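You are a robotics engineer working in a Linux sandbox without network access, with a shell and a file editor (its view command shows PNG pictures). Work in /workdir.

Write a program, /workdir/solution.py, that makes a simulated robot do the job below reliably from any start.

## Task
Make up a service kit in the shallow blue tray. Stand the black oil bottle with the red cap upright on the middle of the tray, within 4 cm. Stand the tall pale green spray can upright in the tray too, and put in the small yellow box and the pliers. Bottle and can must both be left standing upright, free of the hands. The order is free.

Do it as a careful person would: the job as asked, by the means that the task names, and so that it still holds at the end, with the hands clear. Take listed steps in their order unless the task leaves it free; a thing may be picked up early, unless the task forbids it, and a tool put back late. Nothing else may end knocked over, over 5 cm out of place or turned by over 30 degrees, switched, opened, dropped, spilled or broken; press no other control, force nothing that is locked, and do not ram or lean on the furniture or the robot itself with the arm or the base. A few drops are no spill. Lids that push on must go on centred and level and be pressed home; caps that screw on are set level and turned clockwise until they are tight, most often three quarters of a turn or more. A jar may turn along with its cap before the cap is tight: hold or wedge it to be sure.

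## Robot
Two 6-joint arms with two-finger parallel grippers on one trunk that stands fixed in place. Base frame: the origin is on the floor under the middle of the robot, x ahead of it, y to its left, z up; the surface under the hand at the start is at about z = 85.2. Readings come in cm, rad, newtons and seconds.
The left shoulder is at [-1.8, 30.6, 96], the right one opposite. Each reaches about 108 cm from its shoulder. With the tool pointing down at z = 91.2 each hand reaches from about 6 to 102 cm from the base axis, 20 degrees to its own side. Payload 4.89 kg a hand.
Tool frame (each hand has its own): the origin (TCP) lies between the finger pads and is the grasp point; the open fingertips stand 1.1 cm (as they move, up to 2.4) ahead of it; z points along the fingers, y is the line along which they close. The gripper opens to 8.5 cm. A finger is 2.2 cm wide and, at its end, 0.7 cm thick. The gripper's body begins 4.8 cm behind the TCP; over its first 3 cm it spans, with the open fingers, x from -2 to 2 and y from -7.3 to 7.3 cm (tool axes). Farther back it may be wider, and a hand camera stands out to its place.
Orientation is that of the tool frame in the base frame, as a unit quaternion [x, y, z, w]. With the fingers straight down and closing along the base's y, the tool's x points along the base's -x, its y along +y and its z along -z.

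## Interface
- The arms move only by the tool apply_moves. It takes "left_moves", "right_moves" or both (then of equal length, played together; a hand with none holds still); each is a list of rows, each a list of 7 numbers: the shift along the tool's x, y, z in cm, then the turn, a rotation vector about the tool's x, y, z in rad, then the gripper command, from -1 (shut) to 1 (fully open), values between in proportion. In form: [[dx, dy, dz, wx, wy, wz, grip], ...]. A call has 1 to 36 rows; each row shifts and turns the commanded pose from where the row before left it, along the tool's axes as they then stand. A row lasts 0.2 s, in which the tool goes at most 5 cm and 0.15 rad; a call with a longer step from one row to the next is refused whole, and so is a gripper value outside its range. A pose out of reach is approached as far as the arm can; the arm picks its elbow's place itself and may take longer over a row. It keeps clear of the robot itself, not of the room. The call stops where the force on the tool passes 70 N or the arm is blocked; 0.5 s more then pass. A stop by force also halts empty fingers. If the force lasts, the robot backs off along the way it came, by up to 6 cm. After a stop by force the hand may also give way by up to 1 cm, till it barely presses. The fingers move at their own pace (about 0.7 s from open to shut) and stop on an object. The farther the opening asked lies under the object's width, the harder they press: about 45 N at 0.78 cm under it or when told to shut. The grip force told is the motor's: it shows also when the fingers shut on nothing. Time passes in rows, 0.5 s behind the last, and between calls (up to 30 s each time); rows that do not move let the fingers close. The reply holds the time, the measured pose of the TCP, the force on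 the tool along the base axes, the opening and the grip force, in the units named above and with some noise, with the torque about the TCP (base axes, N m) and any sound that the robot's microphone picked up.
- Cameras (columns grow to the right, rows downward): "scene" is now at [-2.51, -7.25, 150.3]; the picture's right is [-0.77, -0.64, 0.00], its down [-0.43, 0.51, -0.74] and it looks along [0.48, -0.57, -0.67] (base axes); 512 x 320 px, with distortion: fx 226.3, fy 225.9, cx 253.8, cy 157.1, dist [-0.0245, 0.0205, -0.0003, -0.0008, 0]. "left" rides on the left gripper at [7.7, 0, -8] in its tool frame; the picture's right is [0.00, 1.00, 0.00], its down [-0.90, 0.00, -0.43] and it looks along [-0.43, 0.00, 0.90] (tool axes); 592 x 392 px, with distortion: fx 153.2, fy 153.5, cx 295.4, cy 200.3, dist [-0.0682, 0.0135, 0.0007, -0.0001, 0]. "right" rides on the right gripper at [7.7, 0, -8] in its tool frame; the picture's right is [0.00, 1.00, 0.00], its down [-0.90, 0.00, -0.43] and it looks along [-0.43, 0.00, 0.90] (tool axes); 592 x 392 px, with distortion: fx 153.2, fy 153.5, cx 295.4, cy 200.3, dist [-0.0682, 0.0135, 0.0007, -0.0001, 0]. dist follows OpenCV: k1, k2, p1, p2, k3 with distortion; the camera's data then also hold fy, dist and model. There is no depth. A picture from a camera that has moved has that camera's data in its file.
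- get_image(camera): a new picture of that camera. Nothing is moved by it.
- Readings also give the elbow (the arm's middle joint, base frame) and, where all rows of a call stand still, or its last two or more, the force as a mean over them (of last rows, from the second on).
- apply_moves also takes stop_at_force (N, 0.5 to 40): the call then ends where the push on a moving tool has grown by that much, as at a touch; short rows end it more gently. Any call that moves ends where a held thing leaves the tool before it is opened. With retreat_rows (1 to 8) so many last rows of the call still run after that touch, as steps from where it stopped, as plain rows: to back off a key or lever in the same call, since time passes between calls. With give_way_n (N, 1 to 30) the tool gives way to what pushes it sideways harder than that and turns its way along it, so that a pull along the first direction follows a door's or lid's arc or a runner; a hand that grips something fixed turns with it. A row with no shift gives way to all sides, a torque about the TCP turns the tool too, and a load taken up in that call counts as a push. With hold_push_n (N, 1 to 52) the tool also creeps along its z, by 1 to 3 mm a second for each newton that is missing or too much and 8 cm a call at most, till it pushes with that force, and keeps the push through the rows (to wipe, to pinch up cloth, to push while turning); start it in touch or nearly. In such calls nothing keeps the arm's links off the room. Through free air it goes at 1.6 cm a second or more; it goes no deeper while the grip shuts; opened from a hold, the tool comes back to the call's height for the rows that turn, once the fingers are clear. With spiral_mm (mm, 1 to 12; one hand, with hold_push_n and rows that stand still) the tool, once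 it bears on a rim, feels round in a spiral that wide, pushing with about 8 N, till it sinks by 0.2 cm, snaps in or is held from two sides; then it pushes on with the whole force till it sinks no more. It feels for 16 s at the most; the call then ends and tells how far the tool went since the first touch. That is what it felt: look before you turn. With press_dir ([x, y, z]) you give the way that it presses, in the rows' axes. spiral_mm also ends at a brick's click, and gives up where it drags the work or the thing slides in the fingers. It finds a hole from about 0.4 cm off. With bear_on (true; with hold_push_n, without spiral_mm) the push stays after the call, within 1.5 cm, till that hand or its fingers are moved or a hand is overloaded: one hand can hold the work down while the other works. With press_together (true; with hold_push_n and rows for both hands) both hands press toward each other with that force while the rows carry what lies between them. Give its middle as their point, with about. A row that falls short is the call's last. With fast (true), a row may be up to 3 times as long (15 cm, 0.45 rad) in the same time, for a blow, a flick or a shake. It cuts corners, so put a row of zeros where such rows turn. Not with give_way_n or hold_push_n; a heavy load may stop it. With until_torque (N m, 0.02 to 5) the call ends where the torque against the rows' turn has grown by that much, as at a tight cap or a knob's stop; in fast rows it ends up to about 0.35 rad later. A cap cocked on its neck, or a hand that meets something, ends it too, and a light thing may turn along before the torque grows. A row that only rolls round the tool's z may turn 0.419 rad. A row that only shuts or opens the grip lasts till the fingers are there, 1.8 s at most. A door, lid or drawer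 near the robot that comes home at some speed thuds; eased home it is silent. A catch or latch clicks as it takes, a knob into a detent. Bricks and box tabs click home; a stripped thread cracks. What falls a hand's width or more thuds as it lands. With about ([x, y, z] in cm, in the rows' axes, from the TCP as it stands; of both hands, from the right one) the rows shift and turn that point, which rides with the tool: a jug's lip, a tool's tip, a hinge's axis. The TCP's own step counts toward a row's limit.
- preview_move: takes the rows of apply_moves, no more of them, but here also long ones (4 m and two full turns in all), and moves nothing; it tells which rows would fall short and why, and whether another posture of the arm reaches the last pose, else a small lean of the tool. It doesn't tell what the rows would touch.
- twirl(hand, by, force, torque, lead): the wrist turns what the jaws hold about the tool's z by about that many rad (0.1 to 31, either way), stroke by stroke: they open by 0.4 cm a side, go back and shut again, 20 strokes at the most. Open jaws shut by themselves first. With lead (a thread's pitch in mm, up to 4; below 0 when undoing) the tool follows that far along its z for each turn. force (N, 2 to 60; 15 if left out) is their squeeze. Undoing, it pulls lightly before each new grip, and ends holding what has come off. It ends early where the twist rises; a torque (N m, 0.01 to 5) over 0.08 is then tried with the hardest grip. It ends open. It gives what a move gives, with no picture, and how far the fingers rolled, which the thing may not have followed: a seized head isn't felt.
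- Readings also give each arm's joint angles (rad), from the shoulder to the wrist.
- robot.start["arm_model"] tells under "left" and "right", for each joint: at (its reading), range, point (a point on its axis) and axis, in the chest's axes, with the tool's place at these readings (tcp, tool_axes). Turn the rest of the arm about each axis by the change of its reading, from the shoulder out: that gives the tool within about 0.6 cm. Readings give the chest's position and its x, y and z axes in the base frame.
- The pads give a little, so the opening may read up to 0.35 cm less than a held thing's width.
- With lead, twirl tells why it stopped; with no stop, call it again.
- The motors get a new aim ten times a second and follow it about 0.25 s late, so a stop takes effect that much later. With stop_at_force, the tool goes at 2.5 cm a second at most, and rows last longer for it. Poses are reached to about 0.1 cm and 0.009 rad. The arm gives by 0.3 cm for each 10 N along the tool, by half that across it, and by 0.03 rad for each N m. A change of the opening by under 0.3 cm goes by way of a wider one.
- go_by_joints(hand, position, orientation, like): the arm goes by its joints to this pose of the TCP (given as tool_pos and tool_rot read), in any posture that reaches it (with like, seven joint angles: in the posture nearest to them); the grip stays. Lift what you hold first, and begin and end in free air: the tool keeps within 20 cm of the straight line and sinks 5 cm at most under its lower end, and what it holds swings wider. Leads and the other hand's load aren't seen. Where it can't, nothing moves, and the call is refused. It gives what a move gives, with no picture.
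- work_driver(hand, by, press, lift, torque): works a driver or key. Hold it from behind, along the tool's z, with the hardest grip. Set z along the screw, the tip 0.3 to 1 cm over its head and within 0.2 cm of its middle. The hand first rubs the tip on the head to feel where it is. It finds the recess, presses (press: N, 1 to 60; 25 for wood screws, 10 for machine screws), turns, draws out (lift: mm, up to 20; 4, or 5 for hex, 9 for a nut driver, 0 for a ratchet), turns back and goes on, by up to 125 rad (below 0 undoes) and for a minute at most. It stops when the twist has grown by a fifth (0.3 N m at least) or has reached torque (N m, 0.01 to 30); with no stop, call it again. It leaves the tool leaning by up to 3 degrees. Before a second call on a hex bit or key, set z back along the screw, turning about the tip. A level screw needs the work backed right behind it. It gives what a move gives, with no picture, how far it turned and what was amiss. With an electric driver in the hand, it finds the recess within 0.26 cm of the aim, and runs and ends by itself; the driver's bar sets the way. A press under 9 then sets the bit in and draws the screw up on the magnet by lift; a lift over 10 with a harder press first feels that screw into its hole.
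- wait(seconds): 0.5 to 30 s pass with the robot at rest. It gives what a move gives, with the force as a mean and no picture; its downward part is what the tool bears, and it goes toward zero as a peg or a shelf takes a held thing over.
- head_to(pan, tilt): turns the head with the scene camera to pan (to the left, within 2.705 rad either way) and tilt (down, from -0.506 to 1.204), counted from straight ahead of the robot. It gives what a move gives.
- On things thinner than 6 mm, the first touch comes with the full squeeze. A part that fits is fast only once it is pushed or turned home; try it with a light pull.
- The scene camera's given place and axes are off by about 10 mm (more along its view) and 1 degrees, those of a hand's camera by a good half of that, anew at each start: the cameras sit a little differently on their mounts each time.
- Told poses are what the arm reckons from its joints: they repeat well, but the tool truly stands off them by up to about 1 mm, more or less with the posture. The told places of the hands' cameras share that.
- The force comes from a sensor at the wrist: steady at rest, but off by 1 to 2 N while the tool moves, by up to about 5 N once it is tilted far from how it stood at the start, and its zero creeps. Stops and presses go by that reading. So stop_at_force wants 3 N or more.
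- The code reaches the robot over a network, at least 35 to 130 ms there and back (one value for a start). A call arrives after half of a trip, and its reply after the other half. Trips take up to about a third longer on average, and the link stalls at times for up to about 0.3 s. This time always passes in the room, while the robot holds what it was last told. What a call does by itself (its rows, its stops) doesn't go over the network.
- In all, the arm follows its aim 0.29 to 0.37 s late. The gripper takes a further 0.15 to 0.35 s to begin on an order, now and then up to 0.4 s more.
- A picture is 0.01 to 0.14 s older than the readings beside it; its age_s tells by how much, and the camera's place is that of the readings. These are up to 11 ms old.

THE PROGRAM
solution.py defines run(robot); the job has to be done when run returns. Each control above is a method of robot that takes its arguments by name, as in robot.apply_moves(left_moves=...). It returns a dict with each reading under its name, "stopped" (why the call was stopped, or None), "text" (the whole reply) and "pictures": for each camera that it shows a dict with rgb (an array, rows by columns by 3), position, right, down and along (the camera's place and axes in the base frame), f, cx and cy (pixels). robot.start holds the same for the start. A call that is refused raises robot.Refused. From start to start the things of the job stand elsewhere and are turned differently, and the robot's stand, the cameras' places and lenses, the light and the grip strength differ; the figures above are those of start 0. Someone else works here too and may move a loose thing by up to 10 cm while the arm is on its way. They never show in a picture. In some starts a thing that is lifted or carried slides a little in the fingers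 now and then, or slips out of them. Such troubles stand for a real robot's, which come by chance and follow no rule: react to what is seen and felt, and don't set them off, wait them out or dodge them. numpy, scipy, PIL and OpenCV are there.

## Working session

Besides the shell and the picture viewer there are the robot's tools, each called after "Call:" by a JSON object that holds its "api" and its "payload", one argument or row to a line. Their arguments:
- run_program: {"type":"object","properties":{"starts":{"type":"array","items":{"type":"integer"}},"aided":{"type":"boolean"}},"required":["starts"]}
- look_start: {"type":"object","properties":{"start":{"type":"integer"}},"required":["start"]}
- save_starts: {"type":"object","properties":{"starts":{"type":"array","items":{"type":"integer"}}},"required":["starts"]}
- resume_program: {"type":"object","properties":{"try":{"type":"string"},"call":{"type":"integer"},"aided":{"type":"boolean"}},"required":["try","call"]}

Start 0 reads:
time_s: 0.0
left_tool_pos: [47.3, -2.79, 117.69]
left_tool_rot: [0.0, 1.0, -0.001, 0.0]
left_ft_force: [0.0, 0.0, 0.0]
left_moment: [0.0, 0.0, 0.0]
left_opening: 8.52
left_grip_force: 0.1
left_joint angles: [0.604, 0.251, 0.0, 1.199, 1.45, 1.569, 0.604]
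left_elbow: [14.29, 35.41, 137.18]
right_tool_pos: [51.47, -54.56, 116.2]
right_tool_rot: [-0.001, 1.0, 0.0, 0.001]
right_ft_force: [0.0, 0.0, 0.0]
right_moment: [0.0, 0.0, 0.0]
right_opening: 8.52
right_grip_force: 0.0
right_joint angles: [-0.559, -0.094, 0.0, 1.611, 1.52, 1.569, -0.559]
right_elbow: [3.02, -39.29, 138.3]
chest position: [-0.02, -0.02, 96.01]
chest axes: [[1.0, 0.0004, 0.0], [-0.0004, 1.0, 0.0], [0.0, 0.0, 1.0]]
head pan, tilt: [-0.873, 0.737]
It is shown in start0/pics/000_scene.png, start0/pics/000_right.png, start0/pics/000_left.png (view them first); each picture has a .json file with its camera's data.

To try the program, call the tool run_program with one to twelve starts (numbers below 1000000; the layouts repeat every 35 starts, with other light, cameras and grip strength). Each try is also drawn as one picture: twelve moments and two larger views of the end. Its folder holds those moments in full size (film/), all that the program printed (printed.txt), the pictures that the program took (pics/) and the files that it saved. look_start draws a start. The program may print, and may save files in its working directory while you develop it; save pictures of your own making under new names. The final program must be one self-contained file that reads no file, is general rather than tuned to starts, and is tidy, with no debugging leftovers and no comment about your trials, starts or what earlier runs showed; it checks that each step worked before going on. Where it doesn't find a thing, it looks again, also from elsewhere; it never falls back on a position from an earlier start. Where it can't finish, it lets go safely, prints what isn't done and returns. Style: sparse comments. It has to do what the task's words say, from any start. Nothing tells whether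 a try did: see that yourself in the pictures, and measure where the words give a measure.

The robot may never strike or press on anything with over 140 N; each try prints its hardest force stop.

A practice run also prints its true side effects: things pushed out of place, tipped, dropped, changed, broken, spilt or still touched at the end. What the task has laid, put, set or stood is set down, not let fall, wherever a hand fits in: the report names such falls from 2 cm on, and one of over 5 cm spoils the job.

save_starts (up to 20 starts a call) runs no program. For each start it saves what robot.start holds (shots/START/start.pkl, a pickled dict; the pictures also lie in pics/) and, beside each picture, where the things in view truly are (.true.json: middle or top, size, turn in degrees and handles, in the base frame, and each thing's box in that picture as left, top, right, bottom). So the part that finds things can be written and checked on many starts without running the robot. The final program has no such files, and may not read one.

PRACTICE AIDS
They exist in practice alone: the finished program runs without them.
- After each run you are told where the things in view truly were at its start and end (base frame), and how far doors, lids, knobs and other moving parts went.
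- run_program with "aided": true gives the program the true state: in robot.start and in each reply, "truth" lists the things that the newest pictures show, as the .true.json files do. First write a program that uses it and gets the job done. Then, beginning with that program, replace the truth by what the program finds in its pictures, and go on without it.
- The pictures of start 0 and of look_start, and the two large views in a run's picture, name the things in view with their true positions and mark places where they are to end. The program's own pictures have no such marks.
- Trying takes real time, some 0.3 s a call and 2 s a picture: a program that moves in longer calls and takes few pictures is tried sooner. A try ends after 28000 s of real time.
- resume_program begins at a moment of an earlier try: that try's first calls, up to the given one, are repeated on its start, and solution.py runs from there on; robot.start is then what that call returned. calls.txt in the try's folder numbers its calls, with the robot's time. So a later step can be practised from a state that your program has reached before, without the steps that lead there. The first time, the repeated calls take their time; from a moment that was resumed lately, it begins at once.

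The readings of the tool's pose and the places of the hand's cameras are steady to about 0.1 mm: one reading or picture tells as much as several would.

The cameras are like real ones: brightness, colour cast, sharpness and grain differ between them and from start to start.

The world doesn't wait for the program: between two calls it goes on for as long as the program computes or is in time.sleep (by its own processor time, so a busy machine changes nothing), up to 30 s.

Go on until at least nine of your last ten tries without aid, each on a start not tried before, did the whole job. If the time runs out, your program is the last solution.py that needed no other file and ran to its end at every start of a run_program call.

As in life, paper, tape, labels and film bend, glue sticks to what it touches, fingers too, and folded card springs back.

```bash
cd /workdir; ls -laR . | head -50; cat start0/pics/*.json; nproc; free -g; python3 -c "import sys,numpy,scipy,cv2,PIL;print(sys.version,numpy.__version__,scipy.__version__,cv2.__version__,PIL.__version__)"; pip list 2>/dev/null
```

```text
.:
total 16
drwxr-xr-x  4 agent agent 4096 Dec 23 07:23 .
drwxr-xr-x 22 root  root  4096 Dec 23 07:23 ..
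drwxr-xr-x  2 agent agent 4096 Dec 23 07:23 pics
drwxr-xr-x  3 agent agent 4096 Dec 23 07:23 start0

./pics:
total 8
drwxr-xr-x 2 agent agent 4096 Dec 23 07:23 .
drwxr-xr-x 4 agent agent 4096 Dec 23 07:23 ..

./start0:
total 12
drwxr-xr-x 3 agent agent 4096 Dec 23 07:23 .
drwxr-xr-x 4 agent agent 4096 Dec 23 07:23 ..
drwxr-xr-x 2 agent agent 4096 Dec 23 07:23 pics

./start0/pics:
total 928
drwxr-xr-x 2 agent agent   4096 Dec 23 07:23 .
drwxr-xr-x 3 agent agent   4096 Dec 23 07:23 ..
-rw-r--r-- 1 agent agent    274 Jan  1  1970 000_left.json
-rw-r--r-- 1 agent agent 294807 Jan  1  1970 000_left.png
-rw-r--r-- 1 agent agent    269 Jan  1  1970 000_right.json
-rw-r--r-- 1 agent agent 362025 Jan  1  1970 000_right.png
-rw-r--r-- 1 agent agent    276 Jan  1  1970 000_scene.json
-rw-r--r-- 1 agent agent 267416 Jan  1  1970 000_scene.png
{"position": [39.67, -2.77, 125.65], "right": [0.0019, 1.0, -0.0009], "down": [0.9019, -0.0014, 0.4319], "along": [0.4319, -0.0017, -0.9019], "f": 153.2, "cx": 295.4, "cy": 200.3, "fy": 153.5, "dist": [-0.0682, 0.0135, 0.0007, -0.0001, 0], "model": "radial", "age_s": 0.044}{"position": [43.67, -54.52, 124.2], "right": [-0.0001, 1.0, 0.0], "down": [0.9008, 0.0001, 0.4341], "along": [0.4341, 0.0001, -0.9008], "f": 153.2, "cx": 295.4, "cy": 200.3, "fy": 153.5, "dist": [-0.0682, 0.0135, 0.0007, -0.0001, 0], "model": "radial", "age_s": 0.044}{"position": [-2.51, -7.25, 150.3], "right": [-0.7656, -0.6433, 0.0], "down": [-0.4317, 0.5139, -0.7413], "along": [0.4769, -0.5676, -0.6711], "f": 226.3, "cx": 253.8, "cy": 157.1, "fy": 225.9, "dist": [-0.0245, 0.0205, -0.0003, -0.0008, 0], "model": "radial", "age_s": 0.043}2
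               total        used        free      shared  buff/cache   available
Mem:               3           0           3           0           0           3
Swap:              0           0           0
3.13.15 (main, Aug  5 2026, 12:25:43) [GCC 15.3.0] 2.3.5 1.16.1 4.12.0 12.3.0
```

View /workdir/start0/pics/000_scene.png

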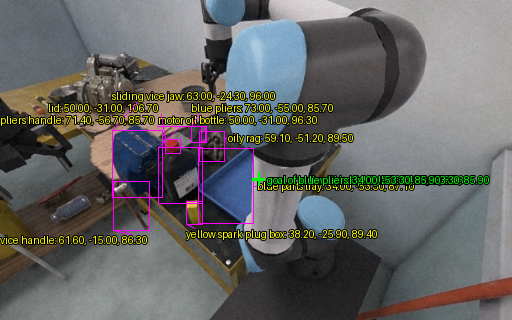

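View /workdir/start0/pics/000_right.png

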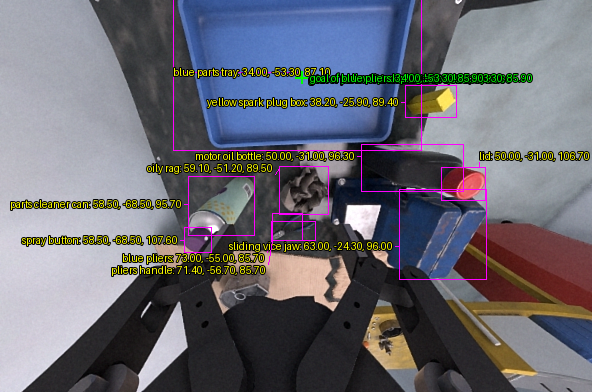

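View /workdir/start0/pics/000_left.png

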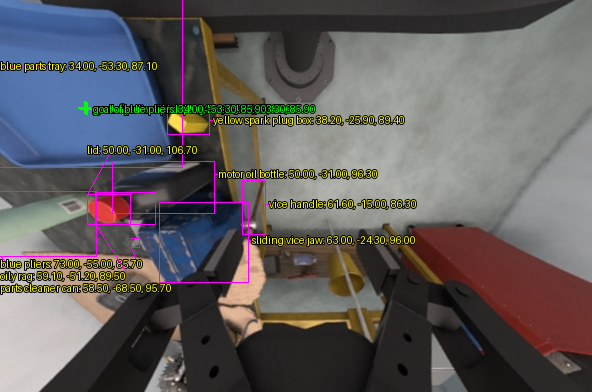

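Call:
{"api": "save_starts", "payload": {
  "starts": [0,1,2,3,4,5,6,7,8,9,10,11,12,13,14,15,16,17,18,19]
}}

```text
shots/0: start.pkl, pics/000_scene.true.json, pics/000_right.true.json, pics/000_left.true.json
shots/1: start.pkl, pics/000_scene.true.json, pics/000_right.true.json, pics/000_left.true.json
shots/2: start.pkl, pics/000_scene.true.json, pics/000_right.true.json, pics/000_left.true.json
shots/3: start.pkl, pics/000_scene.true.json, pics/000_right.true.json, pics/000_left.true.json
shots/4: start.pkl, pics/000_scene.true.json, pics/000_right.true.json, pics/000_left.true.json
shots/5: start.pkl, pics/000_scene.true.json, pics/000_right.true.json, pics/000_left.true.json
shots/6: start.pkl, pics/000_scene.true.json, pics/000_right.true.json, pics/000_left.true.json
shots/7: start.pkl, pics/000_scene.true.json, pics/000_right.true.json, pics/000_left.true.json
shots/8: start.pkl, pics/000_scene.true.json, pics/000_right.true.json, pics/000_left.true.json
shots/9: start.pkl, pics/000_scene.true.json, pics/000_right.true.json, pics/000_left.true.json
shots/10: start.pkl, pics/000_scene.true.json, pics/000_right.true.json, pics/000_left.true.json
shots/11: start.pkl, pics/000_scene.true.json, pics/000_right.true.json, pics/000_left.true.json
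shots/12: start.pkl, pics/000_scene.true.json, pics/000_right.true.json, pics/000_left.true.json
shots/13: start.pkl, pics/000_scene.true.json, pics/000_right.true.json, pics/000_left.true.json
shots/14: start.pkl, pics/000_scene.true.json, pics/000_right.true.json, pics/000_left.true.json
shots/15: start.pkl, pics/000_scene.true.json, pics/000_right.true.json, pics/000_left.true.json
shots/16: start.pkl, pics/000_scene.true.json, pics/000_right.true.json, pics/000_left.true.json
shots/17: start.pkl, pics/000_scene.true.json, pics/000_right.true.json, pics/000_left.true.json
shots/18: start.pkl, pics/000_scene.true.json, pics/000_right.true.json, pics/000_left.true.json
shots/19: start.pkl, pics/000_scene.true.json, pics/000_right.true.json, pics/000_left.true.json
```

```bash
cd /workdir; ls -R shots/0 pics; cat shots/0/pics/000_scene.true.json; echo; cat shots/0/pics/000_right.true.json; echo; python3 -c "
import pickle
d=pickle.load(open('shots/0/start.pkl','rb'))
for k,v in d.items():
    if k=='pictures':
        for c,p in v.items(): print(c,{a:(b if a!='rgb' else b.shape) for a,b in p.items()})
    else: print(k,repr(v))
"
```

```text
pics:

shots/0:
pics
start.pkl

shots/0/pics:
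000_left.json
000_left.png
000_left.true.json
000_right.json
000_right.png
000_right.true.json
000_scene.json
000_scene.png
000_scene.true.json
{"time_s": 0.0, "things": [{"name": "motor oil bottle", "centre": [50.0, -31.0, 96.3], "size": [11.7, 5.8, 22.3], "yaw": 90.0, "tilt": 0, "foot_top_z": [85.2, 107.5], "box": [158, 147, 202, 203]}, {"name": "blue tray", "top": [34.0, -53.3, 85.6], "size": [38.0, 23.0], "yaw": 92.0}, {"name": "parts cleaner can", "centre": [58.5, -68.5, 95.7], "size": [6.5, 6.5, 21.0], "yaw": -33.0, "tilt": 0, "foot_top_z": [85.2, 106.1]}, {"name": "yellow spark plug box", "centre": [38.2, -25.9, 89.4], "size": [2.6, 3.0, 8.5], "yaw": -43.0, "tilt": 0, "foot_top_z": [85.2, 93.7], "box": [186, 201, 202, 224]}, {"name": "blue parts tray", "centre": [34.0, -53.3, 87.1], "size": [40.0, 25.0, 3.8], "yaw": 92.0, "tilt": 0, "foot_top_z": [85.2, 89.0], "box": [198, 148, 253, 223]}, {"name": "blue pliers", "centre": [73.0, -55.0, 85.7], "size": [6.5, 13.9, 1.1], "yaw": -180.0, "tilt": 0, "foot_top_z": [85.2, 86.3], "box": [191, 126, 206, 142]}, {"name": "spray button", "centre": [58.5, -68.5, 107.6], "moves": "slides", "axis": [0.0, 0.0, -1.0], "now": -0.0, "shut_open": [0.0, 0.3]}, {"name": "lid", "centre": [50.0, -31.0, 106.7], "size": [4.0, 4.0, 2.2], "yaw": 90.0, "tilt": 0, "foot_top_z": [105.6, 107.8], "box": [165, 139, 180, 153]}, {"name": "oily rag", "centre": [59.1, -51.2, 89.5], "size": [11.3, 10.6, 8.6], "yaw": 130.0, "tilt": 0, "foot_top_z": [85.2, 93.8], "box": [199, 131, 224, 161]}, {"name": "sliding vice jaw", "centre": [63.0, -24.3, 96.0], "moves": "slides", "axis": [0.0, 1.0, 0.0], "now": 0.8, "shut_open": [0.0, 8.0], "box": [112, 130, 162, 197]}, {"name": "pliers handle", "centre": [71.4, -56.7, 85.7], "moves": "turns", "axis": [0.0, 0.0, 1.0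], "pivot": [73.8, -58.3, 85.2], "now": -0.0, "shut_open": [0.0, 32.0], "box": [201, 126, 205, 141]}, {"name": "vice handle", "centre": [61.6, -15.0, 86.3], "handles": [[59.0, -14.9, 76.8]], "moves": "turns", "axis": [0.0, 1.0, 0.0], "pivot": [63.0, -14.9, 91.2], "now": 576.0, "shut_open": [0.0, 5760.0], "box": [113, 181, 149, 230]}]}
{"time_s": 0.0, "things": [{"name": "motor oil bottle", "centre": [50.0, -31.0, 96.3], "size": [11.7, 5.8, 22.3], "yaw": 90.0, "tilt": 0, "foot_top_z": [85.2, 107.5], "box": [361, 144, 463, 191]}, {"name": "blue tray", "top": [34.0, -53.3, 85.6], "size": [38.0, 23.0], "yaw": 92.0}, {"name": "parts cleaner can", "centre": [58.5, -68.5, 95.7], "size": [6.5, 6.5, 21.0], "yaw": -33.0, "tilt": 0, "foot_top_z": [85.2, 106.1], "box": [188, 176, 254, 235]}, {"name": "yellow spark plug box", "centre": [38.2, -25.9, 89.4], "size": [2.6, 3.0, 8.5], "yaw": -43.0, "tilt": 0, "foot_top_z": [85.2, 93.7], "box": [405, 85, 456, 117]}, {"name": "blue parts tray", "centre": [34.0, -53.3, 87.1], "size": [40.0, 25.0, 3.8], "yaw": 92.0, "tilt": 0, "foot_top_z": [85.2, 89.0], "box": [173, -4, 421, 150]}, {"name": "blue pliers", "centre": [73.0, -55.0, 85.7], "size": [6.5, 13.9, 1.1], "yaw": -180.0, "tilt": 0, "foot_top_z": [85.2, 86.3], "box": [271, 221, 315, 240]}, {"name": "spray button", "centre": [58.5, -68.5, 107.6], "moves": "slides", "axis": [0.0, 0.0, -1.0], "now": -0.0, "shut_open": [0.0, 0.3], "box": [184, 227, 211, 252]}, {"name": "lid", "centre": [50.0, -31.0, 106.7], "size": [4.0, 4.0, 2.2], "yaw": 90.0, "tilt": 0, "foot_top_z": [105.6, 107.8], "box": [441, 167, 485, 200]}, {"name": "oily rag", "centre": [59.1, -51.2, 89.5], "size": [11.3, 10.6, 8.6], "yaw": 130.0, "tilt": 0, "foot_top_z": [85.2, 93.8], "box": [279, 166, 328, 214]}, {"name": "sliding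 vice jaw", "centre": [63.0, -24.3, 96.0], "moves": "slides", "axis": [0.0, 1.0, 0.0], "now": 0.8, "shut_open": [0.0, 8.0], "box": [399, 189, 486, 279]}, {"name": "pliers handle", "centre": [71.4, -56.7, 85.7], "moves": "turns", "axis": [0.0, 0.0, 1.0], "pivot": [73.8, -58.3, 85.2], "now": -0.0, "shut_open": [0.0, 32.0], "box": [272, 213, 302, 240]}, {"name": "vice handle", "centre": [61.6, -15.0, 86.3], "handles": [[59.0, -14.9, 76.8]], "moves": "turns", "axis": [0.0, 1.0, 0.0], "pivot": [63.0, -14.9, 91.2], "now": 576.0, "shut_open": [0.0, 5760.0]}]}
stopped None
text 'time_s: 0.0\nleft_tool_pos: [47.3, -2.79, 117.69]\nleft_tool_rot: [0.0, 1.0, -0.001, 0.0]\nleft_ft_force: [0.0, 0.0, 0.0]\nleft_moment: [0.0, 0.0, 0.0]\nleft_opening: 8.52\nleft_grip_force: 0.1\nleft_joint angles: [0.604, 0.251, 0.0, 1.199, 1.45, 1.569, 0.604]\nleft_elbow: [14.29, 35.41, 137.18]\nright_tool_pos: [51.47, -54.56, 116.2]\nright_tool_rot: [-0.001, 1.0, 0.0, 0.001]\nright_ft_force: [0.0, 0.0, 0.0]\nright_moment: [0.0, 0.0, 0.0]\nright_opening: 8.52\nright_grip_force: 0.0\nright_joint angles: [-0.559, -0.094, 0.0, 1.611, 1.52, 1.569, -0.559]\nright_elbow: [3.02, -39.29, 138.3]\nchest position: [-0.02, -0.02, 96.01]\nchest axes: [[1.0, 0.0004, 0.0], [-0.0004, 1.0, 0.0], [0.0, 0.0, 1.0]]\nhead pan, tilt: [-0.873, 0.737]'
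time_s 0.0
left_tool_pos [47.3, -2.79, 117.69]
left_tool_rot [0.0, 1.0, -0.001, 0.0]
left_ft_force [0.0, 0.0, 0.0]
left_moment [0.0, 0.0, 0.0]
left_opening 8.52
left_grip_force 0.1
left_joint angles [0.604, 0.251, 0.0, 1.199, 1.45, 1.569, 0.604]
left_elbow [14.29, 35.41, 137.18]
right_tool_pos [51.47, -54.56, 116.2]
right_tool_rot [-0.001, 1.0, 0.0, 0.001]
right_ft_force [0.0, 0.0, 0.0]
right_moment [0.0, 0.0, 0.0]
right_opening 8.52
right_grip_force 0.0
right_joint angles [-0.559, -0.094, 0.0, 1.611, 1.52, 1.569, -0.559]
right_elbow [3.02, -39.29, 138.3]
chest position [-0.02, -0.02, 96.01]
chest axes [[1.0, 0.0004, 0.0], [-0.0004, 1.0, 0.0], [0.0, 0.0, 1.0]]
head pan, tilt [-0.873, 0.737]
scene {'position': array([ -2.51,  -7.25, 150.3 ]), 'right': array([-0.7656, -0.6433,  0.    ]), 'down': array([-0.4317,  0.5139, -0.7413]), 'along': array([ 0.4769, -0.5676, -0.6711]), 'f': 226.3, 'cx': 253.8, 'cy': 157.1, 'fy': 225.9, 'dist': array([-0.0245,  0.0205, -0.0003, -0.0008,  0.    ]), 'model': 'radial', 'age_s': 0.043, 'rgb': (320, 512, 3)}
right {'position': array([ 43.67, -54.52, 124.2 ]), 'right': array([-1.e-04,  1.e+00,  0.e+00]), 'down': array([9.008e-01, 1.000e-04, 4.341e-01]), 'along': array([ 4.341e-01,  1.000e-04, -9.008e-01]), 'f': 153.2, 'cx': 295.4, 'cy': 200.3, 'fy': 153.5, 'dist': array([-0.0682,  0.0135,  0.0007, -0.0001,  0.    ]), 'model': 'radial', 'age_s': 0.044, 'rgb': (392, 592, 3)}
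left {'position': array([ 39.67,  -2.77, 125.65]), 'right': array([ 1.9e-03,  1.0e+00, -9.0e-04]), 'down': array([ 0.9019, -0.0014,  0.4319]), 'along': array([ 0.4319, -0.0017, -0.9019]), 'f': 153.2, 'cx': 295.4, 'cy': 200.3, 'fy': 153.5, 'dist': array([-0.0682,  0.0135,  0.0007, -0.0001,  0.    ]), 'model': 'radial', 'age_s': 0.044, 'rgb': (392, 592, 3)}
arm_model {'left': {'at': [0.60423, 0.2508, 0.0, 1.19922, 1.45019, 1.56992, 0.60319], 'range': [[-2.96706, 2.96706], [-1.65806, 1.95477], [0.0, 0.0], [0.03491, 2.86234], [-1.15192, 4.76475], [-2.96706, 2.96706], [-3.05433, 3.05433]], 'point': [[6.0, 42.0, 0.0], [-1.84, 30.64, 0.0], [-1.84, 30.64, 0.0], [14.28, 35.43, 41.17], [46.3, 13.32, 45.9], [39.09, 2.87, 45.9], [47.32, -2.82, 35.9]], 'axis': [[0.0, 0.0, -1.0], [0.5681, 0.8229, 0.0], [0.0, 0.0, 0.0], [0.5681, 0.8229, 0.0], [-0.5681, -0.8229, 0.0], [0.8229, -0.5681, 0.0003], [0.0003, 0.0009, 1.0]], 'slides': [False, False, False, False, False, False, False], 'tcp': [47.31, -2.83, 21.7], 'tool_axes': [[-1.0, 0.0011, 0.0003], [0.0011, 1.0, -0.0009], [-0.0003, -0.0009, -1.0]]}, 'right': {'at': [-0.55851, -0.09372, 0.0, 1.61164, 1.52001, 1.5694, -0.55903], 'range': [[-2.96706, 2.96706], [-1.65806, 1.95477], [0.0, 0.0], [0.03491, 2.86234], [-1.15192, 4.76475], [-2.96706, 2.96706], [-3.05433, 3.05433]], 'point': [[6.0, -42.0, 0.0], [13.31, -30.3, 0.0], [13.31, -30.3, 0.0], [3.0, -39.3, 42.31], [36.19, -60.04, 44.39], [42.92, -49.27, 44.39], [51.43, -54.57, 34.41]], 'axis': [[0.0, 0.0, 1.0], [0.5299, 0.848, 0.0], [0.0, 0.0, 0.0], [0.5299, 0.848, 0.0], [-0.5299, -0.848, 0.0], [-0.848, 0.5299, -0.0021], [0.0025, 0.0, -1.0]], 'slides': [False, False, False, False, False, False, False], 'tcp': [51.46, -54.57, 20.2], 'tool_axes': [[-1.0, -0.0005, -0.0025], [-0.0005, 1.0, 0.0], [0.0025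, 0.0, -1.0]]}}
```

Call:
{"api": "save_starts", "payload": {
  "starts": [20,21,22,23,24,25,26,27,28,29,30,31,32,33,34]
}}

```text
shots/20: start.pkl, pics/000_scene.true.json, pics/000_right.true.json, pics/000_left.true.json
shots/21: start.pkl, pics/000_scene.true.json, pics/000_right.true.json, pics/000_left.true.json
shots/22: start.pkl, pics/000_scene.true.json, pics/000_right.true.json, pics/000_left.true.json
shots/23: start.pkl, pics/000_scene.true.json, pics/000_right.true.json, pics/000_left.true.json
shots/24: start.pkl, pics/000_scene.true.json, pics/000_right.true.json, pics/000_left.true.json
shots/25: start.pkl, pics/000_scene.true.json, pics/000_right.true.json, pics/000_left.true.json
shots/26: start.pkl, pics/000_scene.true.json, pics/000_right.true.json, pics/000_left.true.json
shots/27: start.pkl, pics/000_scene.true.json, pics/000_right.true.json, pics/000_left.true.json
shots/28: start.pkl, pics/000_scene.true.json, pics/000_right.true.json, pics/000_left.true.json
shots/29: start.pkl, pics/000_scene.true.json, pics/000_right.true.json, pics/000_left.true.json
shots/30: start.pkl, pics/000_scene.true.json, pics/000_right.true.json, pics/000_left.true.json
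shots/31: start.pkl, pics/000_scene.true.json, pics/000_right.true.json, pics/000_left.true.json
shots/32: start.pkl, pics/000_scene.true.json, pics/000_right.true.json, pics/000_left.true.json
shots/33: start.pkl, pics/000_scene.true.json, pics/000_right.true.json, pics/000_left.true.json
shots/34: start.pkl, pics/000_scene.true.json, pics/000_right.true.json, pics/000_left.true.json
```

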